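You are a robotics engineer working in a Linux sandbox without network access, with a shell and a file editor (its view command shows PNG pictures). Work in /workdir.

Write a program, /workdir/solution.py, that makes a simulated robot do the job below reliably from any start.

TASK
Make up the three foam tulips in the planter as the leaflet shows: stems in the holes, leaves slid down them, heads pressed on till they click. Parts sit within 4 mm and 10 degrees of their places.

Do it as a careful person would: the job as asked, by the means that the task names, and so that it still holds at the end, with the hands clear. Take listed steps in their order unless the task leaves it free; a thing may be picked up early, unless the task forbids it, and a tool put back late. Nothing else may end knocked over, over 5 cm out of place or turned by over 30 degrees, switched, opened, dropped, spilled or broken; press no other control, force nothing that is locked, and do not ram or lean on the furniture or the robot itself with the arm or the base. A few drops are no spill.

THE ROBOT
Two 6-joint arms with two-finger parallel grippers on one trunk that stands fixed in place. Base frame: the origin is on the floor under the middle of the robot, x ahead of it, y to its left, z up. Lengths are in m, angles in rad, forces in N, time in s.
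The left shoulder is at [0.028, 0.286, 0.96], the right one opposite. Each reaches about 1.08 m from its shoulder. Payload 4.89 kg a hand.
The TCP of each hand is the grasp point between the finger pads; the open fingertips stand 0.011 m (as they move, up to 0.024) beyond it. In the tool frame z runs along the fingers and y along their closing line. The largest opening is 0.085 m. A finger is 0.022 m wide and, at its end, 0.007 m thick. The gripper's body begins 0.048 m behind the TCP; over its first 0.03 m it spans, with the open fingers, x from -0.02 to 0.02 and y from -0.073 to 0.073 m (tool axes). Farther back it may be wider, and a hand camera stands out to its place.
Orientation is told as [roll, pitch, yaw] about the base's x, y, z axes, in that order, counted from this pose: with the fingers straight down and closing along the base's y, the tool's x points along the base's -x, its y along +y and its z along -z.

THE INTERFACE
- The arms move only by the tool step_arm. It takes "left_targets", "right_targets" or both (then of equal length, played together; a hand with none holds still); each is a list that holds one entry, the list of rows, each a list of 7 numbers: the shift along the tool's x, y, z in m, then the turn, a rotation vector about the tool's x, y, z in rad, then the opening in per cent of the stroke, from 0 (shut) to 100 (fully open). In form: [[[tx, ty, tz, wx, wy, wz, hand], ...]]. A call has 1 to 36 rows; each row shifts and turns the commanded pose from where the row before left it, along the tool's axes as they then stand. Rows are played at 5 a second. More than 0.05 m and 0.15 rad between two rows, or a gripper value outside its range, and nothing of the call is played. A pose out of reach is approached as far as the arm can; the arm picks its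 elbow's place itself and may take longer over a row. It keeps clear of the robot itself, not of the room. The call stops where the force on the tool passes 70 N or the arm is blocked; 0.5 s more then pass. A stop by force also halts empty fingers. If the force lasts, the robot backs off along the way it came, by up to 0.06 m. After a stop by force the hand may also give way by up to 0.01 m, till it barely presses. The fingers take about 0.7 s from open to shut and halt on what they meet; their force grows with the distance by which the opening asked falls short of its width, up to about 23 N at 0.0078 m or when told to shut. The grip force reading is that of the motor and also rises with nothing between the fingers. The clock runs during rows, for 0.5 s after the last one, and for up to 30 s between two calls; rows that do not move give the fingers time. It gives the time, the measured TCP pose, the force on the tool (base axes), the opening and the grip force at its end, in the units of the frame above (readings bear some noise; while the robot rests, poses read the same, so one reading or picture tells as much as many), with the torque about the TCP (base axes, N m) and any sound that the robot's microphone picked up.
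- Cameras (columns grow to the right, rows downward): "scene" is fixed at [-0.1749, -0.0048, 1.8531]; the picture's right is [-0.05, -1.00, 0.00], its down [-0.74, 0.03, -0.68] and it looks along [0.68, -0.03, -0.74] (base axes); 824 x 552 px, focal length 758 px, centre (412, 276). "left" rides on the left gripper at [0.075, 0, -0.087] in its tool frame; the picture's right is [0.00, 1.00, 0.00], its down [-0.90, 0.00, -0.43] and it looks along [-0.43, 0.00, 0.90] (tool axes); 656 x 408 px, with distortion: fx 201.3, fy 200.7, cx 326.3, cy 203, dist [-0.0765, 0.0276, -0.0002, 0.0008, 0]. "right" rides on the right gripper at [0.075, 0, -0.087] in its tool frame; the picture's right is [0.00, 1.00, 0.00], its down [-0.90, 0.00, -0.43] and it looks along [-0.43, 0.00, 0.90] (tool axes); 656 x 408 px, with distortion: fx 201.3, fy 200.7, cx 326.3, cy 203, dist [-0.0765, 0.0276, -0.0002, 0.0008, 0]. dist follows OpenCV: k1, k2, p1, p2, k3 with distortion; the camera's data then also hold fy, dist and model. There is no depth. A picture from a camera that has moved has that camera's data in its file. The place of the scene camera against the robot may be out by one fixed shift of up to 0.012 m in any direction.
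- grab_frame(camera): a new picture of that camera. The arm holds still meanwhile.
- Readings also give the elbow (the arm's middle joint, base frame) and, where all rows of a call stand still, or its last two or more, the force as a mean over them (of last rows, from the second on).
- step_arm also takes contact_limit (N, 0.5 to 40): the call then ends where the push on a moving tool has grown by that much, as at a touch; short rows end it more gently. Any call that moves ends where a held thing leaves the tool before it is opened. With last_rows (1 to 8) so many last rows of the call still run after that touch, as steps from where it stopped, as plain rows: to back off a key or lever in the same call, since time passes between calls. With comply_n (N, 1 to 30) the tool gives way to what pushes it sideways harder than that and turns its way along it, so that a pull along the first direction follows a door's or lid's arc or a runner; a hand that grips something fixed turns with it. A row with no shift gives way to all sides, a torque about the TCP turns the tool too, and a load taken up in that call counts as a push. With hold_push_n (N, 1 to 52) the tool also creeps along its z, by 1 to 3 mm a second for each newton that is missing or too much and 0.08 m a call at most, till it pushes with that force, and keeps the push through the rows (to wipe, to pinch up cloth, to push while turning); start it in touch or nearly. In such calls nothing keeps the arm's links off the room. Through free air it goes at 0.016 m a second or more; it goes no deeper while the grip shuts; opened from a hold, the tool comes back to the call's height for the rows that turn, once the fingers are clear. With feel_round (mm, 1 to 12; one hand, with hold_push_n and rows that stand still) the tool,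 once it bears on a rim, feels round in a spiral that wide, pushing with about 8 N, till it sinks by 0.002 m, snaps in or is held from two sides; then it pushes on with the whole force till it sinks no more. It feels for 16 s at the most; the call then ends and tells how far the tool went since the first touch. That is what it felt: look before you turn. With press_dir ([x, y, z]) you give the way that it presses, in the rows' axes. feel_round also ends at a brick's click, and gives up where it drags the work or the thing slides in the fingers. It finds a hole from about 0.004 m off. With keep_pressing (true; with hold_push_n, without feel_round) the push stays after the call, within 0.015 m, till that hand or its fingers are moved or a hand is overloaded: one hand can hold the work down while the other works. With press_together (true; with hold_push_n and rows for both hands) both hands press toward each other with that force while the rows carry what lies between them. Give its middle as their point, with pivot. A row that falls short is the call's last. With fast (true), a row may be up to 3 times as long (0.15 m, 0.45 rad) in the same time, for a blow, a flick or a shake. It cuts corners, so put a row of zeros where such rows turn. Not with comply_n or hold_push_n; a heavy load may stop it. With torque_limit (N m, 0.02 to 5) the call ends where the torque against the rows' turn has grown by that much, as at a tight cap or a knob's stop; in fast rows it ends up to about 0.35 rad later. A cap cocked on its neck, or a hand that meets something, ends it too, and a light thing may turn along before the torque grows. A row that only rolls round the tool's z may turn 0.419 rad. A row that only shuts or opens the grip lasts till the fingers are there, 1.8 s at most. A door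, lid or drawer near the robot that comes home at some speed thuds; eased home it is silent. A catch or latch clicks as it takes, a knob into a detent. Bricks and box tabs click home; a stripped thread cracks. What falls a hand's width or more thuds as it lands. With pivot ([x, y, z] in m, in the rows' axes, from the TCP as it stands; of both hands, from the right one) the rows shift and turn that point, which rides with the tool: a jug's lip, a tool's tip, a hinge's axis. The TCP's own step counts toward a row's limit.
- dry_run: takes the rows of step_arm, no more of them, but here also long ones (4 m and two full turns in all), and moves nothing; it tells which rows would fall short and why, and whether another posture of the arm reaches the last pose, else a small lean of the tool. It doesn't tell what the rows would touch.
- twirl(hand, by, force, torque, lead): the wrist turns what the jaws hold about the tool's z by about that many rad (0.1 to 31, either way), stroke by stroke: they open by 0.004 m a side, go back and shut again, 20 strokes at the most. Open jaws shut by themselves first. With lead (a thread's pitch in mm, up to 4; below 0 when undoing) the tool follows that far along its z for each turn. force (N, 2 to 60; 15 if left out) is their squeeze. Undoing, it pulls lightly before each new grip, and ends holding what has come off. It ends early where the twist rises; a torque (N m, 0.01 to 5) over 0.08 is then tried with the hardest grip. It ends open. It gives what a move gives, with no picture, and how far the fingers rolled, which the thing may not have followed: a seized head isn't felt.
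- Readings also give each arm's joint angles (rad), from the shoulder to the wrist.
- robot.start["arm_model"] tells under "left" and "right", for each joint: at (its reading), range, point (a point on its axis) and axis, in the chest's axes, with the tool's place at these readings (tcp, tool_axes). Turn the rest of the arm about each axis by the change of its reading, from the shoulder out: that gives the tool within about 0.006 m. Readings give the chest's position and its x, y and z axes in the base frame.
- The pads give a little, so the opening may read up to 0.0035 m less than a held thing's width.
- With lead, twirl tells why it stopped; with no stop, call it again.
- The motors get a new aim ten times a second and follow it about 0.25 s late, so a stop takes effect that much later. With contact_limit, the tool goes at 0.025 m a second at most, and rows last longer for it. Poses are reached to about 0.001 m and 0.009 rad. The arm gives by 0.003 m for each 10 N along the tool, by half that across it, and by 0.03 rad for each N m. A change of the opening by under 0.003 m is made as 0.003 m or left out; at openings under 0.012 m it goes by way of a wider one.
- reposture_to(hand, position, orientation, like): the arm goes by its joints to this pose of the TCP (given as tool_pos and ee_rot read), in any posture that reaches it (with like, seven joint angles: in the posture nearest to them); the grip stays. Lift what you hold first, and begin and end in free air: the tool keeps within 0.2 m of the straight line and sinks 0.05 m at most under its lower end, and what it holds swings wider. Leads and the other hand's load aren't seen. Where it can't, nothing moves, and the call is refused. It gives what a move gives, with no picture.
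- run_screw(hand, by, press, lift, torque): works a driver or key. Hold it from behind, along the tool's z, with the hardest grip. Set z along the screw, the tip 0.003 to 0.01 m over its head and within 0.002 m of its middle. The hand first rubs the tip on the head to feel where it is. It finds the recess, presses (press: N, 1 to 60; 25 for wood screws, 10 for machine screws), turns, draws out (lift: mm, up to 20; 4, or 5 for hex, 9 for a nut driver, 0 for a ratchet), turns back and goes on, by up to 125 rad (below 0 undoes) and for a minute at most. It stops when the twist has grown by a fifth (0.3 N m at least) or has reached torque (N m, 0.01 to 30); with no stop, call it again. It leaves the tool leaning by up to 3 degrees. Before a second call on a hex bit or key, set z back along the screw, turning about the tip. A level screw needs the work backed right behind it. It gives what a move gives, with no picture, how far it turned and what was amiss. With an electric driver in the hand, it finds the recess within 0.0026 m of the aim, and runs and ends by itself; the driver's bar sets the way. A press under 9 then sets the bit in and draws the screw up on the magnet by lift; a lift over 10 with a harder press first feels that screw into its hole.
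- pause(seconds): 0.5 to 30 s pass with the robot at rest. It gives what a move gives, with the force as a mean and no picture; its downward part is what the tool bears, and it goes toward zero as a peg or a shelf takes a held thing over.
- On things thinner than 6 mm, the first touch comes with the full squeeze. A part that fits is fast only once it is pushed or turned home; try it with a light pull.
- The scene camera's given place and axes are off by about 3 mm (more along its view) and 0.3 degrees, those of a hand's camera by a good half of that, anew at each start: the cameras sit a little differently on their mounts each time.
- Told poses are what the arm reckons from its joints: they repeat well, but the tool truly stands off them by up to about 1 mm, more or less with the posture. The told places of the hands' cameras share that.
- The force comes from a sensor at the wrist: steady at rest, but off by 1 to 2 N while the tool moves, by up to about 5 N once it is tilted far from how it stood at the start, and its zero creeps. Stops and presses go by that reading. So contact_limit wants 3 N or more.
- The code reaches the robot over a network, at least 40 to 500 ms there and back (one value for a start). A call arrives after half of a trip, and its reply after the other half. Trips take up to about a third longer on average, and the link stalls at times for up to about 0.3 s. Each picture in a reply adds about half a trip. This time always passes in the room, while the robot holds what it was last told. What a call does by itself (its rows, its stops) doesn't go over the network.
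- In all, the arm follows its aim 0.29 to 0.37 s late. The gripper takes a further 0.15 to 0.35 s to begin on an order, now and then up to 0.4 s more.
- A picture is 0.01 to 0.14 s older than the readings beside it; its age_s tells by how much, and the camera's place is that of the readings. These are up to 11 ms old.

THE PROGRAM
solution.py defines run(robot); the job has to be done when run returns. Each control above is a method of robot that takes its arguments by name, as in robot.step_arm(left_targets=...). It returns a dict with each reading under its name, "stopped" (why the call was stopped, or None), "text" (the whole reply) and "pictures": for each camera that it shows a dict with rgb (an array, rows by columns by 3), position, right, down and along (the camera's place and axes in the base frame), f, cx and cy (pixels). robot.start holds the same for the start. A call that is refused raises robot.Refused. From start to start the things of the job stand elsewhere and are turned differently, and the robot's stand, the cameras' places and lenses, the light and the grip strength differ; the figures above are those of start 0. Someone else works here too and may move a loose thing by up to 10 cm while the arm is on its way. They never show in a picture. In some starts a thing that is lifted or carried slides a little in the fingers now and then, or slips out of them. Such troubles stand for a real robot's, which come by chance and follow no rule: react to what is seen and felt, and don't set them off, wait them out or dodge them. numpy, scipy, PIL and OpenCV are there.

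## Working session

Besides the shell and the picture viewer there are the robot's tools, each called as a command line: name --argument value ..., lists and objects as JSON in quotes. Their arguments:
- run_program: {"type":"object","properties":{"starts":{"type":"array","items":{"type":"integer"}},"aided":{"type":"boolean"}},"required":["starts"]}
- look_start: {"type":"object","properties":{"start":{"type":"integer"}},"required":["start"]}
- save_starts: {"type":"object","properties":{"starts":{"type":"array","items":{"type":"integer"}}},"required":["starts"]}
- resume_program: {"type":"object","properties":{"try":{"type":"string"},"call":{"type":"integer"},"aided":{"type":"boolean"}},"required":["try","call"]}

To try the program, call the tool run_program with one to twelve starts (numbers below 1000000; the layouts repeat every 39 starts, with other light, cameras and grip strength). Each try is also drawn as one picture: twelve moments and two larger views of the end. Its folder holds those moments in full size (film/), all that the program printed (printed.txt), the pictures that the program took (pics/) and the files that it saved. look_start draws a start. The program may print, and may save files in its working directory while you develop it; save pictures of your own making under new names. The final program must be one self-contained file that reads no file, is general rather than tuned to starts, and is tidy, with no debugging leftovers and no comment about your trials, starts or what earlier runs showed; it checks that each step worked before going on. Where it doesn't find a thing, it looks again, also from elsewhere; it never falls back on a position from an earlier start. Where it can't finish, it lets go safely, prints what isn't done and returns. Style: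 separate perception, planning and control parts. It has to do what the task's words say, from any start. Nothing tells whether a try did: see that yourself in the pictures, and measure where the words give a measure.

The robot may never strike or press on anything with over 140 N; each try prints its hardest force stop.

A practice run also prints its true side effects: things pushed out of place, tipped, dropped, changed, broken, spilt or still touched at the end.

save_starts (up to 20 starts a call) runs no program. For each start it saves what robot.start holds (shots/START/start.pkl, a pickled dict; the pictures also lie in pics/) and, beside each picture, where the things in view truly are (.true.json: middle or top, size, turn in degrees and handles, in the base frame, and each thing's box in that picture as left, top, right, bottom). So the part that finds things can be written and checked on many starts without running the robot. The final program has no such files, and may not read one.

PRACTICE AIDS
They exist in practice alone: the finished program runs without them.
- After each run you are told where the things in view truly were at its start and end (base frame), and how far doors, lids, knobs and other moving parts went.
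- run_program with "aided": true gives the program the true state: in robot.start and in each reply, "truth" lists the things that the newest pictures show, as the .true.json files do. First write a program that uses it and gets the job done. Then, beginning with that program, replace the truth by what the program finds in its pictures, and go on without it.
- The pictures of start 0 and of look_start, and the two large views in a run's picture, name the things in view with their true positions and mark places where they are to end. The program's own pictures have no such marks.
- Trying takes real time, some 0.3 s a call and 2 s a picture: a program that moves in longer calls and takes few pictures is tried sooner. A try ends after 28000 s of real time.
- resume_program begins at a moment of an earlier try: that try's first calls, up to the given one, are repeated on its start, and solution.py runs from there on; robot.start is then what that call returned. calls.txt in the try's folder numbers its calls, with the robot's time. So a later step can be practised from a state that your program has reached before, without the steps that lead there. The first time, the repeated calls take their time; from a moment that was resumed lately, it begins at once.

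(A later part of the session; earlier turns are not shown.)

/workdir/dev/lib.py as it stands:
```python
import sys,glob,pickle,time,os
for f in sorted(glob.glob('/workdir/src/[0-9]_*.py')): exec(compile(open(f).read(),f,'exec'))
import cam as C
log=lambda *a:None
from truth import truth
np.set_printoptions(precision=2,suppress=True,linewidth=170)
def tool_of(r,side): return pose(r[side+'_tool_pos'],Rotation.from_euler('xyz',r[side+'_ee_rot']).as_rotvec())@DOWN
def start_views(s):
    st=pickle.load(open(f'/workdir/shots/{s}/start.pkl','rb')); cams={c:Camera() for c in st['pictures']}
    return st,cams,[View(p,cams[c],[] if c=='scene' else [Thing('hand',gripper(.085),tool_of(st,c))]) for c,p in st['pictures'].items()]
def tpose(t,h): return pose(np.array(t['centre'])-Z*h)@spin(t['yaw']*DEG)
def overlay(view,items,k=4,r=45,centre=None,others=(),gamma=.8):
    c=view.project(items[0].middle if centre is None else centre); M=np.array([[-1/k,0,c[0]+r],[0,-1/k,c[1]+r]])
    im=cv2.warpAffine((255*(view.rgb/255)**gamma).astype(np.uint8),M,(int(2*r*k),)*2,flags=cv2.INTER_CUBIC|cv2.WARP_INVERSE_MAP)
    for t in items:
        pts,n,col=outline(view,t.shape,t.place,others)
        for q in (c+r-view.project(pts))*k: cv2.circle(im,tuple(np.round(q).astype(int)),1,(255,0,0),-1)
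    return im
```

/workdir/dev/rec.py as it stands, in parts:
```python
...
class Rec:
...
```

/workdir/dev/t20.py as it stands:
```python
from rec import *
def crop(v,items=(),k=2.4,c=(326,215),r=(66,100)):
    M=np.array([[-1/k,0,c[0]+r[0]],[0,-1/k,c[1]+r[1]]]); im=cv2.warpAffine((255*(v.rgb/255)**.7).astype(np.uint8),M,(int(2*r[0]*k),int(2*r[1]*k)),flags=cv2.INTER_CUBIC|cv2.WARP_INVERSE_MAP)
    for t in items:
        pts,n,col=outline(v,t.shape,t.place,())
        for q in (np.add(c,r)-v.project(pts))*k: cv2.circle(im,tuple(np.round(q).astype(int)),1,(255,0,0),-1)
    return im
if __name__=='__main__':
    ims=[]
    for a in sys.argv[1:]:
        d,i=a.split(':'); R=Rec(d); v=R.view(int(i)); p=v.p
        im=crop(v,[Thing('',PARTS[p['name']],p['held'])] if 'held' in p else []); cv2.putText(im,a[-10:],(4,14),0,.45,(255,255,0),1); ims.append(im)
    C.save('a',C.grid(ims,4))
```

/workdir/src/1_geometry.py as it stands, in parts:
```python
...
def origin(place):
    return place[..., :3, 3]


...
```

```bash
cd /workdir/dev; python t20.py 015_start101:28 015_start101:29 015_start101:30 015_start101:31 015_start26:33 015_start26:34 015_start26:35 015_start26:36; python - <<'EOF'
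from rec import *
for d,ii in (('015_start101',range(28,42)),('015_start26',range(33,47))):
    R=Rec(d)
    for i in ii:
        p=R.pics[i]; print(d,i,'tool',origin(p['tool']),[(np.round(t['centre'],3).tolist(),t['tilt'],t['yaw']) for t in p['truth'] if 'leaf sl' in t['name']], p.get('load',[0,np.eye(4)])[1][:3,3]*1e3)
EOF
```

```text
015_start101 28 tool [ 0.45 -0.2   0.83] [([0.501, -0.266, 0.767], 0, 48.0), ([0.562, -0.523, 0.757], 0, 75.0), ([0.453, -0.205, 0.832], 0, -165.0)] [-0.04 -0.   32.23]
015_start101 29 tool [ 0.52 -0.69  0.98] [([0.501, -0.266, 0.767], 0, 48.0), ([0.562, -0.523, 0.757], 0, 75.0), ([0.524, -0.69, 0.963], 12, 67.0)] [-0.2  -0.26 32.13]
015_start101 30 tool [ 0.52 -0.69  0.95] [([0.501, -0.266, 0.767], 0, 48.0), ([0.562, -0.523, 0.757], 0, 75.0), ([0.52, -0.691, 0.931], 11, 70.0)] [ 0.87  1.44 32.8 ]
015_start101 31 tool [ 0.53 -0.69  0.97] [([0.501, -0.266, 0.767], 0, 48.0), ([0.562, -0.523, 0.757], 0, 75.0), ([0.522, -0.691, 0.96], 3, 70.0)] [0. 0. 0.]
015_start101 32 tool [ 0.48 -0.84  1.  ] [([0.501, -0.266, 0.767], 0, 48.0), ([0.562, -0.523, 0.757], 0, 75.0), ([0.464, -0.867, 0.994], 18, 150.0)] [0. 0. 0.]
015_start101 33 tool [ 0.48 -0.66  0.99] [([0.501, -0.266, 0.767], 0, 48.0), ([0.562, -0.523, 0.757], 0, 75.0), ([0.463, -0.692, 0.994], 18, 150.0)] [0. 0. 0.]
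015_start101 34 tool [ 0.48 -0.49  0.99] [([0.501, -0.266, 0.767], 0, 48.0), ([0.562, -0.523, 0.757], 0, 75.0), ([0.464, -0.518, 0.993], 18, 150.0)] [0. 0. 0.]
015_start101 35 tool [ 0.48 -0.31  0.99] [([0.501, -0.266, 0.767], 0, 48.0), ([0.562, -0.523, 0.757], 0, 75.0), ([0.464, -0.343, 0.994], 18, 150.0)] [0. 0. 0.]
015_start101 36 tool [ 0.48 -0.14  0.99] [([0.501, -0.266, 0.767], 0, 48.0), ([0.562, -0.523, 0.757], 0, 75.0), ([0.464, -0.168, 0.993], 18, 150.0)] [0. 0. 0.]
015_start101 37 tool [ 0.51 -0.69  0.89] [([0.501, -0.266, 0.767], 0, 48.0), ([0.562, -0.523, 0.757], 0, 75.0), ([0.511, -0.655, 0.893], 12, 0.0)] [0. 0. 0.]
015_start101 38 tool [ 0.52 -0.64  0.88] [([0.501, -0.266, 0.767], 0, 48.0), ([0.562, -0.523, 0.757], 0, 75.0), ([0.488, -0.642, 0.883], 36, 90.0)] [0. 0. 0.]
015_start101 39 tool [ 0.52 -0.72  0.89] [([0.501, -0.266, 0.767], 0, 48.0), ([0.562, -0.523, 0.757], 0, 75.0), ([0.489, -0.722, 0.89], 12, 90.0)] [0. 0. 0.]
015_start101 40 tool [ 0.54 -0.69  0.89] [([0.501, -0.266, 0.767], 0, 48.0), ([0.562, -0.523, 0.757], 0, 75.0), ([0.535, -0.726, 0.894], 12, -180.0)] [0. 0. 0.]
015_start101 41 tool [ 0.56 -0.53  0.82] [([0.501, -0.266, 0.767], 0, 48.0), ([0.562, -0.523, 0.757], 0, 75.0), ([0.569, -0.528, 0.806], 11, -105.0)] [0. 0. 0.]
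015_start26 33 tool [0.49 0.13 0.84] [([0.64, 0.269, 0.757], 0, 25.0), ([0.489, 0.125, 0.829], 10, 63.0), ([0.758, -0.081, 0.813], 0, 12.0)] [-0.27 -0.   38.27]
015_start26 34 tool [ 0.79 -0.12  0.98] [([0.64, 0.269, 0.757], 0, 25.0), ([0.791, -0.12, 0.967], 3, 12.0), ([0.758, -0.081, 0.813], 0, 12.0)] [-0.5   5.44 53.1 ]
015_start26 35 tool [ 0.79 -0.12  0.95] [([0.64, 0.269, 0.757], 0, 25.0), ([0.791, -0.12, 0.933], 3, 13.0), ([0.758, -0.081, 0.813], 0, 12.0)] [-1.02  6.06 52.8 ]
015_start26 36 tool [ 0.79 -0.11  0.95] [([0.64, 0.269, 0.757], 0, 25.0), ([0.791, -0.119, 0.941], 7, 13.0), ([0.758, -0.081, 0.813], 0, 12.0)] [0. 0. 0.]
015_start26 37 tool [ 0.86 -0.33  0.99] [([0.64, 0.269, 0.757], 0, 25.0), ([0.87, -0.36, 0.994], 22, 15.0), ([0.758, -0.081, 0.813], 0, 12.0)] [0. 0. 0.]
015_start26 38 tool [ 0.74 -0.2   1.  ] [([0.64, 0.269, 0.757], 0, 25.0), ([0.745, -0.235, 0.995], 22, 15.0), ([0.758, -0.081, 0.813], 0, 12.0)] [0. 0. 0.]
015_start26 39 tool [ 0.61 -0.08  0.99] [([0.64, 0.269, 0.757], 0, 25.0), ([0.622, -0.112, 0.995], 22, 15.0), ([0.758, -0.081, 0.813], 0, 12.0)] [0. 0. 0.]
015_start26 40 tool [0.49 0.05 1.  ] [([0.64, 0.269, 0.757], 0, 25.0), ([0.498, 0.012, 0.996], 22, 15.0), ([0.758, -0.081, 0.813], 0, 12.0)] [0. 0. 0.]
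015_start26 41 tool [0.36 0.17 0.99] [([0.64, 0.269, 0.757], 0, 25.0), ([0.374, 0.136, 0.994], 22, 14.0), ([0.758, -0.081, 0.813], 0, 12.0)] [0. 0. 0.]
015_start26 42 tool [ 0.75 -0.07  0.89] [([0.64, 0.269, 0.757], 0, 25.0), ([0.781, -0.054, 0.893], 16, 119.0), ([0.758, -0.081, 0.813], 0, 12.0)] [0. 0. 0.]
015_start26 43 tool [ 0.76 -0.07  0.89] [([0.64, 0.269, 0.757], 0, 25.0), ([0.726, -0.065, 0.894], 22, -105.0), ([0.758, -0.081, 0.813], 0, 12.0)] [0. 0. 0.]
015_start26 44 tool [ 0.73 -0.1   0.89] [([0.64, 0.269, 0.757], 0, 25.0), ([0.71, -0.08, 0.89], 16, -135.0), ([0.758, -0.081, 0.813], 0, 12.0)] [0. 0. 0.]
015_start26 45 tool [ 0.76 -0.09  0.89] [([0.64, 0.269, 0.757], 0, 25.0), ([0.733, -0.11, 0.894], 17, -61.0), ([0.758, -0.081, 0.813], 0, 12.0)] [0. 0. 0.]
015_start26 46 tool [0.61 0.25 0.82] [([0.637, 0.268, 0.758], 5, 25.0), ([0.615, 0.246, 0.807], 34, 26.0), ([0.758, -0.081, 0.813], 0, 12.0)] [0. 0. 0.]
```

View /workdir/view/a.png

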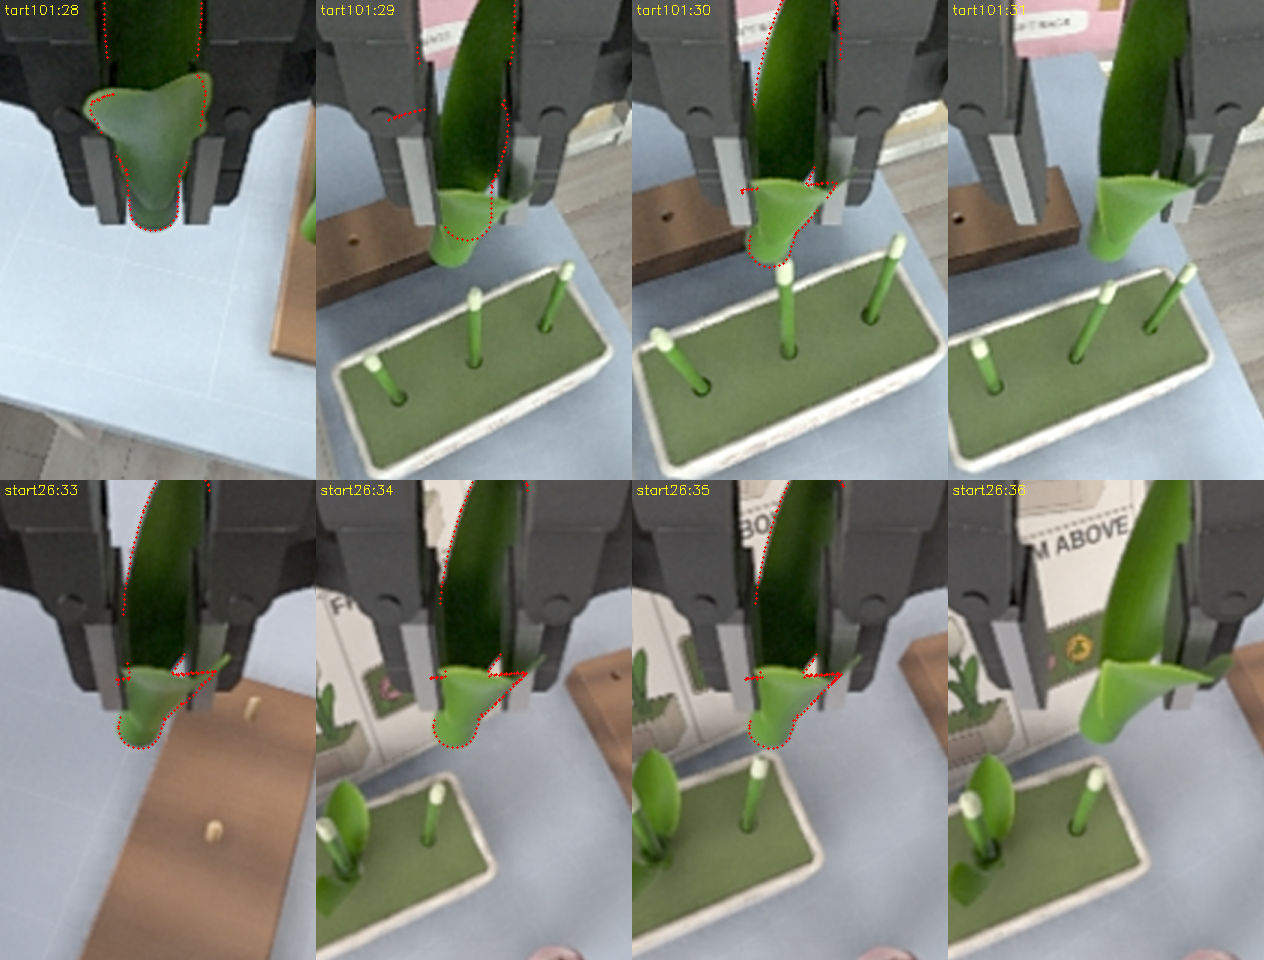

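```bash
cd /workdir; sed -n 104,111p runs/015_start101/calls.txt | cut -c1-160; sed -n 124,129p runs/015_start26/calls.txt | cut -c1-160; cat > solution.py <<'EOF'
import numpy as np
def run(robot):
    for g in (23,31,39,47,55,63,71):
        r=robot.step_arm(right_targets=[[[0,0,0,0,0,0,g/.85]]*2])
        F=r['right_wrist_force']; r=robot.grab_frame(camera='right')
        print(g,np.round(F,1),[(t['name'][6:10],np.round(np.array(t['centre'])*1e3,1).tolist(),t['tilt'],t['yaw']) for t in r['truth'] if any(k in t['name'] for k in('sleeve','planter','tulip stem')) and np.hypot(*(np.array(t['centre'])-r['right_tool_pos'])[:2])<(.06 if 'planter' in t['name'] else .03)])
EOF
```

```text
104 204.7 s step_arm
105 205.9 s step_arm
106 208.4 s step_arm
107 211.6 s step_arm
108 213.1 s step_arm
109 214.9 s step_arm
110 214.9 s grab_frame
111 218.0 s step_arm
124 299.0 s step_arm
125 302.1 s step_arm
126 305.6 s step_arm
127 307.7 s step_arm
128 309.8 s step_arm
129 310.4 s grab_frame
```

resume_program --try "015_start101" --call 107 --aided true

```text
start 101: the program crashed; ended at 213 s after 2 calls; force stops 0; side effects: leaves is still touched; picture: runs/016_start101/film.png
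truly, at the start (base frame, m): tulip planter middle [0.524, -0.69, 0.749], turned -177.0 degrees; tulip stem middle [0.506, -0.817, 0.796], turned -90.0 degrees; tulip stem middle [0.568, -0.817, 0.796], turned -90.0 degrees; tulip stem middle [0.63, -0.817, 0.796], turned -90.0 degrees; tulip leaf sleeve middle [0.501, -0.266, 0.767], turned 48.0 degrees; tulip leaf sleeve middle [0.562, -0.523, 0.757], turned 75.0 degrees; tulip leaf sleeve middle [0.453, -0.204, 0.757], turned -165.0 degrees; tulip head middle [0.696, -0.276, 0.75], turned 127.0 degrees; tulip head middle [0.463, -0.515, 0.75], turned -124.0 degrees; tulip head middle [0.45, -0.446, 0.75], turned -176.0 degrees; leaf board middle [0.526, -0.29, 0.733], turned -90.0 degrees; stem rack middle [0.567, -0.815, 0.736], turned -90.0 degrees
truly, at the end (base frame, m): tulip planter middle [0.524, -0.69, 0.749], turned -177.0 degrees; tulip stem middle [0.474, -0.693, 0.798], turned -91.0 degrees; tulip stem middle [0.522, -0.69, 0.818], turned -86.0 degrees; tulip stem middle [0.573, -0.687, 0.798], turned -78.0 degrees; tulip leaf sleeve middle [0.501, -0.266, 0.767], turned 48.0 degrees; tulip leaf sleeve middle [0.562, -0.523, 0.757], turned 75.0 degrees; tulip leaf sleeve middle [0.519, -0.689, 0.9], turned 70.0 degrees; tulip head middle [0.696, -0.276, 0.75], turned 127.0 degrees; tulip head middle [0.463, -0.515, 0.75], turned -124.0 degrees; tulip head middle [0.45, -0.446, 0.75], turned -176.0 degrees; stem rack middle [0.568, -0.815, 0.736], turned -90.0 degrees; leaflet middle [0.731, -0.542, 0.853], turned -92.0 degrees; flower board middle [0.526, -0.395, 0.73], turned -90.0 degrees; leaf board middle [0.526, -0.29, 0.733], turned -90.0 degrees
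Traceback (most recent call last):
  File "solution.py", line 6, in run
    print(g,np.round(F,1),[(t['name'][6:10],np.round(np.array(t['centre'])*1e3,1).tolist(),t['tilt'],t['yaw']) for t in r['truth'] if any(k in t['name'] for k in('sleeve','planter','tulip stem')) and np.hypot(*(np.array(t['centre'])-r['right_tool_pos'])[:2])<(.06 if 'planter' in t['name'] else .03)])
                                                                                                                                                                                                                                         ~^^^^^^^^^^^^^^^^^^
KeyError: 'right_tool_pos'
```

resume_program --try "015_start26" --call 126 --aided true

```text
start 26: the program crashed; ended at 309 s after 2 calls; force stops 0; side effects: leaves is still touched; picture: runs/017_start26/film.png
truly, at the start (base frame, m): tulip planter middle [0.758, -0.081, 0.749], turned 127.0 degrees; tulip stem middle [0.861, -0.306, 0.796], turned -55.0 degrees; tulip stem middle [0.912, -0.271, 0.796], turned -55.0 degrees; tulip stem middle [0.963, -0.235, 0.796], turned -55.0 degrees; tulip leaf sleeve middle [0.64, 0.269, 0.757], turned 25.0 degrees; tulip leaf sleeve middle [0.489, 0.125, 0.767], turned 64.0 degrees; tulip leaf sleeve middle [0.414, 0.126, 0.757], turned 28.0 degrees; tulip head middle [0.73, -0.217, 0.75], turned 68.0 degrees; tulip head middle [0.654, -0.138, 0.75], turned 131.0 degrees; tulip head middle [0.484, -0.028, 0.75], turned -130.0 degrees; leaf board middle [0.501, 0.098, 0.733], turned -46.0 degrees; flower board middle [0.581, 0.022, 0.73], turned -45.0 degrees; leaflet middle [0.841, 0.063, 0.853], turned -45.0 degrees
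truly, at the end (base frame, m): tulip planter middle [0.758, -0.081, 0.749], turned 127.0 degrees; tulip stem middle [0.789, -0.122, 0.798], turned -51.0 degrees; tulip stem middle [0.727, -0.041, 0.798], turned -36.0 degrees; tulip stem middle [0.758, -0.081, 0.818], turned -50.0 degrees; tulip leaf sleeve middle [0.64, 0.269, 0.757], turned 25.0 degrees; tulip leaf sleeve middle [0.79, -0.124, 0.88], turned 14.0 degrees; tulip leaf sleeve middle [0.758, -0.081, 0.813], turned 12.0 degrees; tulip head middle [0.73, -0.217, 0.75], turned 68.0 degrees; tulip head middle [0.654, -0.138, 0.75], turned 131.0 degrees; tulip head middle [0.484, -0.028, 0.75], turned -130.0 degrees; leaflet middle [0.841, 0.063, 0.853], turned -45.0 degrees; stem rack middle [0.912, -0.271, 0.736], turned -55.0 degrees; flower board middle [0.581, 0.022, 0.73], turned -45.0 degrees; leaf board middle [0.501, 0.098, 0.733], turned -46.0 degrees
Traceback (most recent call last):
  File "solution.py", line 6, in run
    print(g,np.round(F,1),[(t['name'][6:10],np.round(np.array(t['centre'])*1e3,1).tolist(),t['tilt'],t['yaw']) for t in r['truth'] if any(k in t['name'] for k in('sleeve','planter','tulip stem')) and np.hypot(*(np.array(t['centre'])-r['right_tool_pos'])[:2])<(.06 if 'planter' in t['name'] else .03)])
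                                                                                                                                                                                                                                         ~^^^^^^^^^^^^^^^^^^
KeyError: 'right_tool_pos'
```

```bash
cd /workdir; cat > solution.py <<'EOF'
import numpy as np
def run(robot):
    for g in (23,31,39,47,55,63,71):
        m=robot.step_arm(right_targets=[[[0,0,0,0,0,0,g/.85]]*2])
        F=m['right_wrist_force']; r=robot.grab_frame(camera='right')
        print(g,np.round(F,1),[(t['name'][6:10],np.round(np.array(t['centre'])*1e3,1).tolist(),t['tilt'],t['yaw']) for t in r['truth'] if any(k in t['name'] for k in('sleeve','planter','tulip stem')) and np.hypot(*(np.array(t['centre'])-m['right_tool_pos'])[:2])<(.06 if 'planter' in t['name'] else .03)])
EOF
```

```text
(no output)
```

resume_program --try "015_start101" --call 107 --aided true

```text
start 101: the program ran to its end; ended at 223 s after 14 calls; force stops 0; side effects: none; picture: runs/018_start101/film.png
truly, at the start (base frame, m): tulip planter middle [0.524, -0.69, 0.749], turned -177.0 degrees; tulip stem middle [0.506, -0.817, 0.796], turned -90.0 degrees; tulip stem middle [0.568, -0.817, 0.796], turned -90.0 degrees; tulip stem middle [0.63, -0.817, 0.796], turned -90.0 degrees; tulip leaf sleeve middle [0.501, -0.266, 0.767], turned 48.0 degrees; tulip leaf sleeve middle [0.562, -0.523, 0.757], turned 75.0 degrees; tulip leaf sleeve middle [0.453, -0.204, 0.757], turned -165.0 degrees; tulip head middle [0.696, -0.276, 0.75], turned 127.0 degrees; tulip head middle [0.463, -0.515, 0.75], turned -124.0 degrees; tulip head middle [0.45, -0.446, 0.75], turned -176.0 degrees; leaf board middle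 [0.526, -0.29, 0.733], turned -90.0 degrees; stem rack middle [0.567, -0.815, 0.736], turned -90.0 degrees
truly, at the end (base frame, m): tulip planter middle [0.524, -0.69, 0.749], turned -177.0 degrees; tulip stem middle [0.474, -0.693, 0.798], turned -91.0 degrees; tulip stem middle [0.523, -0.692, 0.818], turned -94.0 degrees; tulip stem middle [0.573, -0.687, 0.798], turned -78.0 degrees; tulip leaf sleeve middle [0.501, -0.266, 0.767], turned 48.0 degrees; tulip leaf sleeve middle [0.562, -0.523, 0.757], turned 75.0 degrees; tulip leaf sleeve middle [0.523, -0.691, 0.813], turned 42.0 degrees; tulip head middle [0.696, -0.276, 0.75], turned 127.0 degrees; tulip head middle [0.463, -0.515, 0.75], turned -124.0 degrees; tulip head middle [0.45, -0.446, 0.75], turned -176.0 degrees; stem rack middle [0.568, -0.815, 0.736], turned -90.0 degrees; leaflet middle [0.731, -0.542, 0.853], turned -92.0 degrees; flower board middle [0.526, -0.395, 0.73], turned -90.0 degrees; leaf board middle [0.526, -0.29, 0.733], turned -90.0 degrees
23 [-0.5  0.2  0.7] [('plan', [524.0, -690.0, 749.0], 0, -177.0), ('stem', [522.0, -690.0, 818.0], 2, -86.0), ('leaf', [519.0, -689.0, 900.0], 3, 70.0)]
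31 [-0.2 -0.3  1. ] [('plan', [524.0, -690.0, 749.0], 0, -177.0), ('stem', [520.0, -689.0, 818.0], 4, -87.0), ('leaf', [515.0, -688.0, 901.0], 3, 70.0)]
39 [ 0.4 -0.5  0.7] [('plan', [524.0, -690.0, 749.0], 0, -177.0), ('stem', [519.0, -689.0, 818.0], 5, -91.0), ('leaf', [512.0, -686.0, 903.0], 6, 70.0)]
47 [ 0.7 -0.6  1.2] [('plan', [524.0, -690.0, 749.0], 0, -177.0), ('stem', [519.0, -689.0, 818.0], 5, -93.0), ('leaf', [508.0, -685.0, 905.0], 11, 70.0)]
55 [-0.8  0.4  0.5] [('plan', [524.0, -690.0, 749.0], 0, -177.0), ('stem', [523.0, -692.0, 818.0], 2, -94.0), ('leaf', [523.0, -691.0, 813.0], 0, 42.0)]
63 [-0.8  0.4  0.4] [('plan', [524.0, -690.0, 749.0], 0, -177.0), ('stem', [523.0, -692.0, 818.0], 2, -94.0), ('leaf', [523.0, -691.0, 813.0], 0, 42.0)]
71 [-1.3  0.5  0.4] [('plan', [524.0, -690.0, 749.0], 0, -177.0), ('stem', [523.0, -692.0, 818.0], 2, -94.0), ('leaf', [523.0, -691.0, 813.0], 0, 42.0)]
```

resume_program --try "015_start26" --call 126 --aided true

```text
start 26: the program ran to its end; ended at 324 s after 14 calls; force stops 0; side effects: none; picture: runs/019_start26/film.png
truly, at the start (base frame, m): tulip planter middle [0.758, -0.081, 0.749], turned 127.0 degrees; tulip stem middle [0.861, -0.306, 0.796], turned -55.0 degrees; tulip stem middle [0.912, -0.271, 0.796], turned -55.0 degrees; tulip stem middle [0.963, -0.235, 0.796], turned -55.0 degrees; tulip leaf sleeve middle [0.64, 0.269, 0.757], turned 25.0 degrees; tulip leaf sleeve middle [0.489, 0.125, 0.767], turned 64.0 degrees; tulip leaf sleeve middle [0.414, 0.126, 0.757], turned 28.0 degrees; tulip head middle [0.73, -0.217, 0.75], turned 68.0 degrees; tulip head middle [0.654, -0.138, 0.75], turned 131.0 degrees; tulip head middle [0.484, -0.028, 0.75], turned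 -130.0 degrees; leaf board middle [0.501, 0.098, 0.733], turned -46.0 degrees; flower board middle [0.581, 0.022, 0.73], turned -45.0 degrees; leaflet middle [0.841, 0.063, 0.853], turned -45.0 degrees
truly, at the end (base frame, m): tulip planter middle [0.758, -0.081, 0.749], turned 127.0 degrees; tulip stem middle [0.788, -0.12, 0.798], turned -60.0 degrees; tulip stem middle [0.727, -0.041, 0.798], turned -36.0 degrees; tulip stem middle [0.758, -0.081, 0.818], turned -50.0 degrees; tulip leaf sleeve middle [0.64, 0.269, 0.757], turned 25.0 degrees; tulip leaf sleeve middle [0.789, -0.12, 0.813], turned 50.0 degrees; tulip leaf sleeve middle [0.758, -0.081, 0.813], turned 12.0 degrees; tulip head middle [0.73, -0.217, 0.75], turned 68.0 degrees; tulip head middle [0.654, -0.138, 0.75], turned 131.0 degrees; tulip head middle [0.484, -0.028, 0.75], turned -130.0 degrees; leaflet middle [0.841, 0.063, 0.853], turned -45.0 degrees; stem rack middle [0.912, -0.271, 0.736], turned -55.0 degrees; flower board middle [0.581, 0.022, 0.73], turned -45.0 degrees; leaf board middle [0.501, 0.098, 0.733], turned -46.0 degrees
23 [0.4 1.  0.6] [('plan', [758.0, -81.0, 749.0], 0, 127.0), ('stem', [789.0, -122.0, 798.0], 2, -50.0), ('leaf', [790.0, -124.0, 880.0], 3, 14.0)]
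31 [0.5 2.  0.1] [('plan', [758.0, -81.0, 749.0], 0, 127.0), ('stem', [789.0, -122.0, 798.0], 2, -54.0), ('leaf', [791.0, -127.0, 882.0], 7, 14.0)]
39 [0.4 0.7 0.3] [('plan', [758.0, -81.0, 749.0], 0, 127.0), ('stem', [788.0, -120.0, 798.0], 0, -60.0), ('leaf', [789.0, -120.0, 813.0], 0, 50.0)]
47 [0.5 0.4 0.2] [('plan', [758.0, -81.0, 749.0], 0, 127.0), ('stem', [788.0, -120.0, 798.0], 0, -60.0), ('leaf', [789.0, -120.0, 813.0], 0, 50.0)]
55 [0.6 0.6 0.4] [('plan', [758.0, -81.0, 749.0], 0, 127.0), ('stem', [788.0, -120.0, 798.0], 0, -60.0), ('leaf', [789.0, -120.0, 813.0], 0, 50.0)]
63 [0.8 0.8 0. ] [('plan', [758.0, -81.0, 749.0], 0, 127.0), ('stem', [788.0, -120.0, 798.0], 0, -60.0), ('leaf', [789.0, -120.0, 813.0], 0, 50.0)]
71 [0.5 0.7 0.4] [('plan', [758.0, -81.0, 749.0], 0, 127.0), ('stem', [788.0, -120.0, 798.0], 0, -60.0), ('leaf', [789.0, -120.0, 813.0], 0, 50.0)]
```

```bash
cd /workdir; grep -v '    mv' runs/015_start30/log.txt | awk '$1>=60 && $1<=400' | grep -v -E 'cand (yellow|pink|white|leaf)|planter|stock' | cut -c1-150
```

```text
 64 p24   held 0.46 None 6.10 <stem e[1.2 -0.3 -0.9] t0.7/2.0> d [1.1 -1.8 -0.0]
 66 p25   held 0.52 None 6.10 <stem e[2.2 0.3 -0.4] t0.2/1.0> d [0.4 0.5 0.0]
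 66 p25   hole [0.4 -0.1 -2.0]
 68 p26   held 0.50 None 6.10 <stem e[1.9 0.2 -0.8] t0.2/1.0> d [0.5 -0.3 -0.0]
 68 p26   hole None
 71 p26   ENTER 0.00 3.19
 74 p27   held 0.50 None 6.10 <stem e[1.5 0.2 -0.6] t0.2/1.0> d [0.0 -0.1 0.0]
 74 p27   hole None
 77 p27   ENTER 0.00 6.70
 80 p28   held 0.54 None 6.10 <stem e[1.4 0.2 -0.8] t0.3/1.0> d [-0.4 0.6 0.0]
 80 p28   hole None
 85 p28   ENTER 2.50 10.31
 87 p28   HOME 48.80 True
 90 p29   measure ('stem', 0) 0.76 [1.0] <stem e[1.0 -1.0 0.4] t1.0/1.0> off 0.94 0.00
 90 p29 PICK <stem e[0.8 -1.2 0.6] t1.6/2.0> 1.61 slant 15.00 w 6.00
 92 p30   refit 0.82 1.00 <stem e[2.2 -0.8 0.6] t1.2/2.0>
 99 p31   held 0.57 None 6.10 <stem e[2.2 0.0 0.2] t0.9/2.0> d [0.3 -1.0 -0.0]
101 p32   held 0.51 None 6.10 <stem e[1.9 -0.6 0.3] t0.5/1.0> d [-0.1 -0.8 0.0]
101 p32   hole [0.6 0.2 -2.0]
103 p33   held 0.52 None 6.10 <stem e[1.7 -0.4 0.4] t0.6/1.0> d [0.4 -0.1 0.0]
103 p33   hole None
106 p33   ENTER 0.00 2.05
109 p34   held 0.51 None 6.10 <stem e[1.3 -0.8 0.3] t0.2/1.0> d [-0.7 0.3 0.0]
109 p34   hole None
111 p34   ENTER 0.00 6.74
114 p35   held 0.53 None 6.10 <stem e[1.5 -0.1 0.4] t0.4/1.0> d [0.7 -0.4 0.0]
114 p35   hole None
116 p35   ENTER 2.50 10.76
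118 p35   HOME 47.96 True
121 p36   measure ('stem', 2) 0.76 [1.0] <stem e[-0.2 -0.2 0.4] t1.0/1.0> off 0.65 0.00
121 p36 PICK <stem e[1.2 -0.3 0.3] t89.9/90.0> 3.62 slant 89.87 w 5.85
123 p37   refit 0.89 1.00 <stem e[0.8 -0.2 0.3] t90.1/90.0>
130 p38   held 0.74 None 5.80 <stem e[0.5 -0.8 -0.1] t90.6/90.0> d [0.8 -0.6 -0.2]
133 p38 SET DOWN <stem e[-41.7 -58.9 -75.6] t90.5/90.0> -0.00
155 p47 SETBACK no stem part is to be seen
175 p56   cand stem 0.60 0.80 <stem e[1.2 -1.3 -1.2] t89.6/90.0>
175 p56 PICK <stem e[1.2 -1.3 -1.2] t89.6/90.0> 3.68 slant 89.58 w 4.99
178 p57   refit 0.87 1.00 <stem e[1.5 -0.6 -1.3] t89.7/90.0>
185 p58   held 0.77 None 5.80 <stem e[1.4 -0.2 -1.5] t89.5/90.0> d [1.1 -0.7 -0.4]
188 p58 SET DOWN <stem e[-0.9 0.1 -77.3] t89.7/90.0> -0.00
209 p67   cand stem 0.60 0.86 <stem e[1.6 -0.4 -1.7] t89.5/90.0>
209 p67 PICK <stem e[1.6 -0.4 -1.7] t89.5/90.0> 6.67 slant 89.51 w 4.21
212 p68   refit 0.86 1.00 <stem e[1.7 -0.1 -1.7] t89.7/90.0>
217 p68 SETBACK the fingers missed the stem part
238 p77 SETBACK no stem part is to be seen
258 p86   cand stem 0.60 0.74 <stem e[1.9 -1.2 -1.5] t90.3/90.0>
258 p86 PICK <stem e[1.9 -1.2 -1.5] t90.3/90.0> 4.97 slant 90.28 w 4.08
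261 p87   refit 0.89 1.00 <stem e[2.0 -0.4 -1.5] t90.4/90.0>
267 p88   held 0.79 None 5.80 <stem e[1.4 0.5 -0.9] t89.7/90.0> d [0.4 -0.3 -0.8]
270 p88 SET DOWN <stem e[-61.2 42.5 -75.3] t89.7/90.0> -0.00
291 p97   cand stem 0.60 0.81 <stem e[1.4 -0.1 -1.9] t89.5/90.0>
291 p97 PICK <stem e[1.4 -0.1 -1.9] t89.5/90.0> 9.21 slant 89.49 w 6.15
294 p98   refit 0.91 1.00 <stem e[1.1 -0.1 -1.9] t89.5/90.0>
301 p99   held 0.87 None 5.80 <stem e[1.4 -0.6 -3.1] t89.4/92.0> d [12.7 -7.2 -1.5]
304 p99 SET DOWN <stem e[222.4 115.4 -78.0] t89.2/92.0> -0.00
326 p108 SETBACK no stem part is to be seen
346 p117 SETBACK no stem part is to be seen
365 p126 SETBACK no stem part is to be seen
385 p135 SETBACK no stem part is to be seen
```

```bash
cd /workdir; grep -v '    mv' runs/015_start33/log.txt | awk '$1>=60 && $1<=260' | grep -v -E 'cand (yellow|pink|white|leaf)|stock' | cut -c1-150; echo; grep -v '    mv' runs/015_start25/log.txt | awk '$1>=275 && $1<=360' | grep -v -E 'cand|stock' | cut -c1-150
```

```text
 66 p24   held 0.34 None 5.90 <stem e[-0.6 -1.5 0.1] t2.9/1.0> d [-2.8 -0.5 0.1]
 68 p25   held 0.32 None 5.90 <stem e[0.1 -0.8 -0.3] t0.5/2.0> d [-0.2 0.4 0.0]
 68 p25   planter 0.92 [-0.2 -0.1 -0.0] 0.01
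 68 p25   hole [0.3 0.3 -2.0]
 70 p26   held 0.35 None 5.90 <stem e[-0.6 -0.9 -0.1] t0.6/2.0> d [-0.5 1.1 0.0]
 70 p26   planter 0.92 [0.0 -0.0 -0.0] 0.01
 70 p26   hole None
 75 p26   ENTER 0.00 12.31
 77 p26   HOME 48.11 True
 80 p27   measure ('stem', 0) 0.75 [1.0] <stem e[-1.4 -0.8 0.2] t1.2/1.0> off 0.75 -0.00
 80 p27 PICK <stem e[-0.5 -0.9 0.6] t1.0/2.0> 0.97 slant 15.00 w 6.00
 82 p28   refit 0.75 0.74 <stem e[-0.9 -1.4 0.6] t1.1/2.0>
 88 p29   held 0.57 None 5.50 <stem e[-0.5 -0.9 0.6] t1.8/1.0> d [-0.4 1.5 0.0]
 90 p30   held 0.58 None 5.50 <stem e[-0.4 -0.8 0.4] t0.3/1.0> d [-0.3 0.2 -0.0]
 90 p30   planter 0.91 [0.0 0.1 -0.0] -0.04
 90 p30   hole [-0.3 0.0 -2.0]
 92 p31   held 0.58 None 5.50 <stem e[-0.7 0.2 0.2] t0.2/1.0> d [-0.0 0.1 0.0]
 92 p31   planter 0.91 [-0.1 0.2 -0.0] -0.04
 92 p31   hole None
 94 p31   ENTER 0.00 10.94
 96 p31   HOME 47.44 True
 99 p32   measure ('stem', 2) 0.77 [1.0] <stem e[-0.4 -1.1 0.2] t0.3/0.0> off 0.28 0.00
 99 p32 PICK <stem e[-0.5 -1.3 -0.6] t90.8/90.0> 7.02 slant 90.75 w 5.54
101 p33   refit 0.86 1.00 <stem e[-0.6 -1.7 -0.6] t90.4/90.0>
107 p34   held 0.82 None 5.90 <stem e[-0.6 -1.2 -1.3] t89.1/89.0> d [-0.6 -0.1 -0.5]
110 p34 SET DOWN <stem e[-227.0 195.0 -68.7] t88.6/1.0> 0.00
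123 p39 planter q 0.91
131 p43   planter 0.91 [-0.1 0.1 -0.0] -0.01
131 p43 planter <planter e[-1.6 -0.0 0.2] t0.0/0.0 y-0.5>
131 p43   cand stem 0.50 0.51 <stem e[-1.2 0.4 0.4] t84.7/85.0>
131 p43 PICK <stem e[-1.2 0.4 0.4] t84.7/85.0> 3.67 slant 50.00 w 6.00
135 p44   refit 0.93 1.00 <stem e[-0.5 0.7 0.3] t84.3/85.0>
142 p45   held 0.93 None 5.50 <stem e[-0.1 -0.1 -0.5] t83.4/85.0> d [-0.0 -0.1 -0.7]
144 p46   held 0.90 None 5.50 <stem e[0.3 0.8 -0.5] t0.2/1.0> d [-0.6 0.2 0.0]
144 p46   planter 0.42 [-0.2 0.4 -0.0] 0.32
144 p46 SETBACK the planter may have been moved
146 p47   held 0.91 None 5.50 <stem e[0.6 1.0 -0.4] t0.2/1.0> d [-0.0 0.0 0.0]
148 p48   held 0.87 None 5.50 <stem e[-0.7 0.0 -0.2] t45.2/46.0> d [-0.9 -0.2 0.7]
150 p49   held 0.88 None 5.50 <stem e[-0.4 0.1 -0.3] t45.1/46.0> d [0.3 -0.0 -0.2]
152 p50   held 0.86 None 5.50 <stem e[-0.2 0.6 -0.5] t44.6/46.0> d [0.3 0.5 -0.6]
154 p51   held 0.82 None 5.50 <stem e[-0.4 0.7 -0.3] t45.2/46.0> d [-0.7 -0.4 0.8]
156 p52   held 0.84 None 5.50 <stem e[-0.8 0.1 -0.8] t44.5/46.0> d [0.6 0.5 -0.8]
156 p52 planter q 0.92
158 p53   held 0.87 None 5.50 <stem e[-0.1 -0.5 -0.9] t46.2/48.0> d [-2.8 0.3 2.2]
160 p54   held 0.81 None 5.50 <stem e[0.5 1.0 -1.1] t26.1/28.0> d [-0.8 1.3 -0.2]
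162 p55   held 0.76 None 5.50 <stem e[-0.4 -0.1 -0.6] t55.7/58.0> d [-0.1 0.4 -0.2]
164 p56   held 0.45 None 5.50 <stem e[-5.3 4.0 -15.9] t45.4/88.0> d [-1.8 0.2 -1.4]
164 p56   planter 0.88 [0.2 -0.0 -0.0] 0.18
164 p56 planter <planter e[-1.8 -0.1 0.2] t0.0/0.0 y-0.5>
166 p57   held 0.48 None 5.50 <stem e[10.1 13.7 -6.4] t0.9/43.0> d [1.8 -1.5 0.0]
166 p57   planter 0.54 [-0.3 -0.1 -0.0] -0.83
166 p57   hole [-0.2 0.2 -2.0]
168 p58   held 0.60 None 5.50 <stem e[9.4 13.5 -6.4] t0.5/43.0> d [-0.7 0.3 0.0]
168 p58   planter 0.63 [-1.0 0.8 -0.0] 0.09
168 p58   hole None
170 p58   ENTER 0.00 11.02
172 p58   HOME 34.80 False
175 p59   measure ('stem', 1) 0.08 [0.8] <stem e[34.3 -36.1 20.2] t0.2/0.0> off 0.17 -0.00
175 p59 SETBACK the stem part does not show in its place
187 p64 planter q 0.93
195 p68   planter 0.89 [-0.3 0.2 0.0] 0.16
195 p68 planter <planter e[-1.5 -0.3 0.2] t0.0/0.0 y-0.5>
195 p68   measure ('stem', 1) 0.14 [0.1 0.8 0.2 0.1] <stem e[-35.8 35.1 20.2] t0.9/1.0> off 0.92 -0.00
195 p68   cand stem 0.60 0.86 <stem e[-0.6 -0.6 -0.7] t90.0/90.0>
195 p68 PICK <stem e[-0.6 -0.6 -0.7] t90.0/90.0> 16.97 slant 89.97 w 4.17
198 p69   refit 0.82 1.00 <stem e[-1.0 -0.6 -0.7] t89.8/90.0>
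205 p70   held 0.41 None 6.20 <stem e[-0.5 0.3 -0.3] t89.1/89.0> d [-0.8 0.0 0.1]
208 p70 SET DOWN <stem e[-227.3 195.3 -71.8] t89.2/0.0> 0.00
221 p75 planter q 0.92
229 p79   planter 0.92 [-0.2 -0.1 -0.0] 0.00
229 p79 planter <planter e[-1.6 -0.1 0.2] t0.0/0.0 y-0.5>
229 p79   cand stem 0.60 0.68 <stem e[-1.1 -0.3 -0.2] t95.3/95.0>
229 p79 PICK <stem e[-1.1 -0.3 -0.2] t95.3/95.0> 9.19 slant 80.00 w 6.00
232 p80   refit 0.86 1.00 <stem e[-1.6 -0.6 -0.2] t95.1/95.0>
238 p81   held 0.80 None 5.50 <stem e[-0.6 -0.8 -1.7] t93.8/94.0> d [-0.7 -1.3 -1.9]
240 p82   held 0.91 None 5.50 <stem e[1.3 1.4 1.8] t1.1/1.0> d [-0.7 -2.2 0.0]
240 p82   hole None
242 p83   held 0.90 None 5.50 <stem e[0.7 1.2 1.9] t0.6/1.0> d [0.8 0.6 0.0]
242 p83   hole None
244 p83   ENTER 0.00 12.03
246 p83   HOME 26.70 True
249 p84   measure ('stem', 1) 0.84 [1.0] <stem e[-0.1 -0.8 0.2] t0.8/2.0> off 0.86 -0.00
249 p84 PICK <leaf e[-0.3 -0.3 0.3] t0.3/0.0 y-1.1> 0.07 slant 0.00 w 19.00
252 p85   refit 0.77 0.97 <leaf e[-0.9 -0.2 0.4] t0.4/0.0 y-0.4>

278 p79   planter 0.79 [0.2 0.1 -0.0] -0.05
278 p79 planter <planter e[-0.6 2.2 -0.1] t0.0/0.0 y179.7>
278 p79 PICK <yellow e[0.6 1.7 -0.1] t92.2/97.0> 5.47 slant 60.00 w 34.50
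281 p80   refit 0.85 1.00 <yellow e[0.2 0.4 -0.1] t92.3/97.0>
287 p81   held 0.80 None 24.80 <yellow e[0.8 1.6 -0.0] t92.6/97.0> d [1.1 1.3 0.5]
289 p82   held 0.79 None 24.80 <yellow e[1.1 1.7 -0.6] t0.4/7.0> d [-0.4 0.7 1.6]
289 p82   stem 0.00 <stem e[-3.6 2.5 -0.1] t1.6/2.0>
291 p83   held 0.70 None 32.80 <yellow e[1.9 2.1 -0.3] t0.4/6.0> d [0.2 -0.1 0.8]
291 p83   planter 0.49 [-0.0 -0.5 -0.0] -0.11
291 p83 SETBACK the planter may have been moved
293 p84   held 0.68 None 34.90 <yellow e[0.9 3.1 -0.4] t0.8/6.0> d [-0.4 0.4 0.3]
295 p85   held 0.71 None 34.90 <yellow e[-0.0 1.5 0.1] t55.9/62.0> d [-1.0 -0.6 2.4]
297 p86   held 0.69 None 34.90 <yellow e[-0.2 1.4 -0.4] t56.3/63.0> d [-0.1 0.2 0.1]
299 p87   held 0.72 None 34.90 <yellow e[0.1 1.0 0.1] t56.9/63.0> d [-0.1 -0.4 -0.2]
301 p88   held 0.73 None 34.90 <yellow e[0.6 1.7 -0.1] t57.0/63.0> d [0.2 0.0 0.1]
303 p89   held 0.70 None 34.90 <yellow e[0.4 1.9 -0.0] t56.9/62.0> d [0.4 -0.1 0.1]
303 p89 planter q 0.87
306 p90   held 0.70 None 34.90 <yellow e[-1.0 0.5 -1.4] t57.3/63.0> d [-0.3 2.2 -0.7]
308 p91   held 0.52 None 34.90 <yellow e[1.0 0.3 -1.2] t36.9/42.0> d [1.2 1.3 -0.1]
310 p92   held 0.61 None 34.90 <yellow e[0.4 0.4 -1.3] t67.0/73.0> d [0.4 0.5 -0.0]
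312 p93   held 0.58 None 33.60 <yellow e[-0.1 1.3 -0.6] t57.2/64.0> d [0.4 0.3 3.2]
312 p93   planter 0.89 [-0.3 -0.2 -0.0] 0.04
312 p93 planter <planter e[-0.7 2.0 -0.1] t0.0/0.0 y179.6>
314 p94   held 0.69 None 33.60 <yellow e[-0.6 1.1 -0.6] t1.2/8.0> d [0.5 -0.5 -0.4]
314 p94   stem 0.00 <stem e[-3.7 2.3 -0.1] t1.6/2.0>
316 p95   held 0.68 None 33.60 <yellow e[-0.6 1.0 -0.2] t0.6/7.0> d [0.5 -0.4 -0.1]
316 p95   planter 0.57 [-0.0 -0.7 0.0] -0.06
316 p95   stem 0.00 <stem e[-3.7 2.3 -0.1] t1.6/2.0>
318 p95   ENTER 0.00 11.38
319 p95   HOME 17.18 True
322 p96   measure ('yellow', 1) 0.01 [0.0] <yellow e[-33.4 -36.3 19.9] t0.2/1.0> off 0.48 -0.00
322 p96 SETBACK the yellow part does not show in its place
334 p101 planter q 0.80
342 p105   planter 0.81 [-0.1 0.0 -0.0] 0.00
342 p105 planter <planter e[-0.8 1.9 -0.1] t0.0/0.0 y179.6>
342 p105   measure ('yellow', 1) 0.06 [0.2 0.0 0.3 0.3] <yellow e[-35.4 -36.2 19.9] t0.6/1.0> off 1.63 0.00
342 p105 PICK <yellow e[0.1 1.2 -2.4] t100.0/97.0> 3.01 slant 60.00 w 34.50
345 p106   refit 0.85 1.00 <yellow e[-0.8 1.0 -2.4] t100.3/97.0>
351 p107   held 0.78 None 24.40 <yellow e[-0.7 1.8 -3.7] t100.2/97.0> d [-0.0 3.9 -1.4]
353 p108   held 0.72 None 24.40 <yellow e[0.6 3.4 -0.4] t1.7/5.0> d [0.5 -0.2 -2.2]
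353 p108   stem 0.00 <stem e[-3.8 2.1 -0.1] t1.6/2.0>
355 p109   held 0.71 None 32.30 <yellow e[0.9 3.2 -0.8] t0.6/4.0> d [0.6 -0.5 -0.3]
355 p109   planter 0.56 [2.3 -0.7 0.0] 0.02
355 p109   stem 0.28 <stem e[-3.0 -0.6 -0.1] t1.6/2.0>
357 p109   ENTER 0.00 1.27
360 p110   held 0.68 None 33.60 <yellow e[1.4 3.8 0.2] t1.0/4.0> d [0.6 -0.3 0.4]
360 p110   planter 0.61 [-0.5 0.4 0.0] -0.03
360 p110   stem 0.49 <stem e[-2.1 1.7 -0.1] t3.4/3.0>
```

View /workdir/runs/015_start30/film.png

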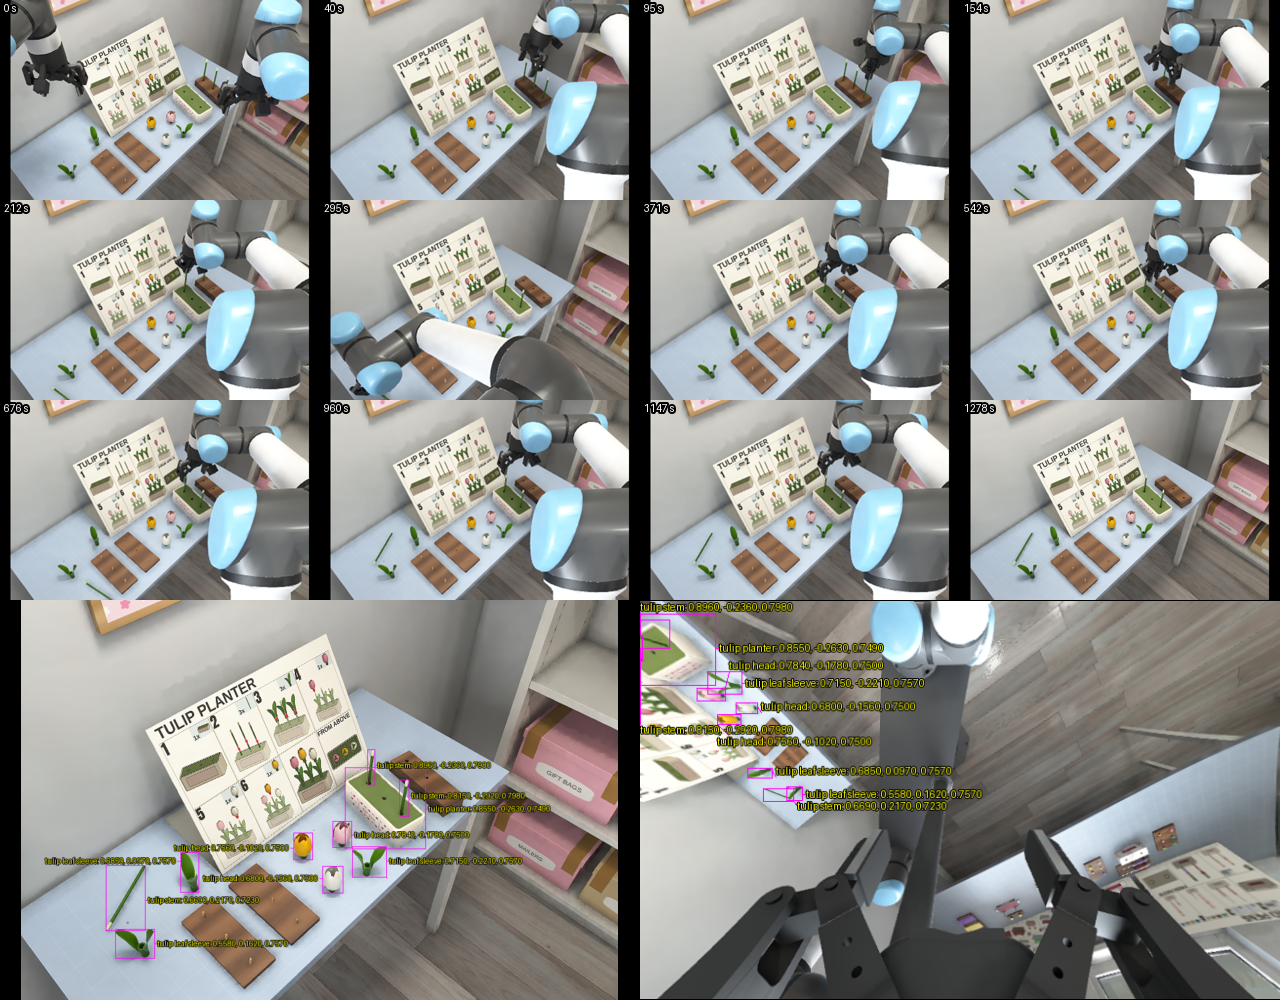

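```bash
cd /workdir/dev; cat > t36.py <<'EOF'
from rec import *
import collections
seen=collections.defaultdict(list)
for d in sorted(glob.glob('/workdir/runs/01[1-5]_*')):
    R=Rec(os.path.basename(d)); got=set()
    for i,p in enumerate(R.pics):
        for t in p.get('truth') or []:
            if t.get('tilt',0)>25 and t['name'].startswith('tulip') and t['centre'][2]<.80 and not ('load' in p):
                key=(t['name'],*np.round(np.array(t['centre'])/.01))
                if key not in got: got.add(key); seen[t['name']].append('%s:%d z%.0f t%d'%(os.path.basename(d).replace('start',''),i,t['centre'][2]*1e3-720,t['tilt']))
for k,v in seen.items(): print(k,len(v),'; '.join(v))
EOF
python t36.py
```

```text
tulip head 31 011_3:0 z17 t97; 012_0:0 z18 t98; 012_0:69 z17 t97; 012_0:90 z17 t97; 012_3:0 z17 t97; 012_3:47 z17 t97; 012_3:58 z17 t97; 013_14:83 z17 t97; 013_14:95 z17 t97; 013_14:106 z17 t97; 013_14:117 z17 t97; 013_14:130 z17 t97; 013_14:153 z17 t97; 013_29:106 z18 t98; 013_29:118 z17 t97; 013_29:129 z17 t97; 013_29:142 z73 t97; 013_39:0 z18 t98; 013_9:94 z30 t180; 014_78:0 z18 t98; 014_78:70 z17 t97; 014_88:53 z18 t98; 014_94:51 z17 t84; 015_25:48 z17 t97; 015_25:48 z18 t98; 015_25:71 z17 t97; 015_25:96 z17 t99; 015_33:35 z18 t98; 015_36:45 z18 t97; 015_36:57 z17 t97; 015_36:68 z17 t97
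tulip leaf sleeve 11 011_7:0 z9 t87; 012_24:0 z19 t72; 013_14:0 z9 t87; 013_21:62 z9 t87; 013_21:73 z9 t87; 013_29:0 z13 t80; 013_29:83 z9 t87; 013_39:48 z-711 t87; 015_26:47 z9 t87; 015_26:58 z9 t87; 015_26:67 z9 t87
tulip stem 13 014_100:25 z3 t90; 014_100:36 z3 t90; 014_100:80 z3 t90; 015_30:14 z3 t90; 015_30:39 z3 t90; 015_30:69 z3 t90; 015_30:89 z3 t90; 015_30:100 z3 t90; 015_33:14 z3 t90; 015_33:35 z8 t85; 015_33:59 z3 t90; 015_35:14 z3 t90; 015_35:35 z3 t90
```

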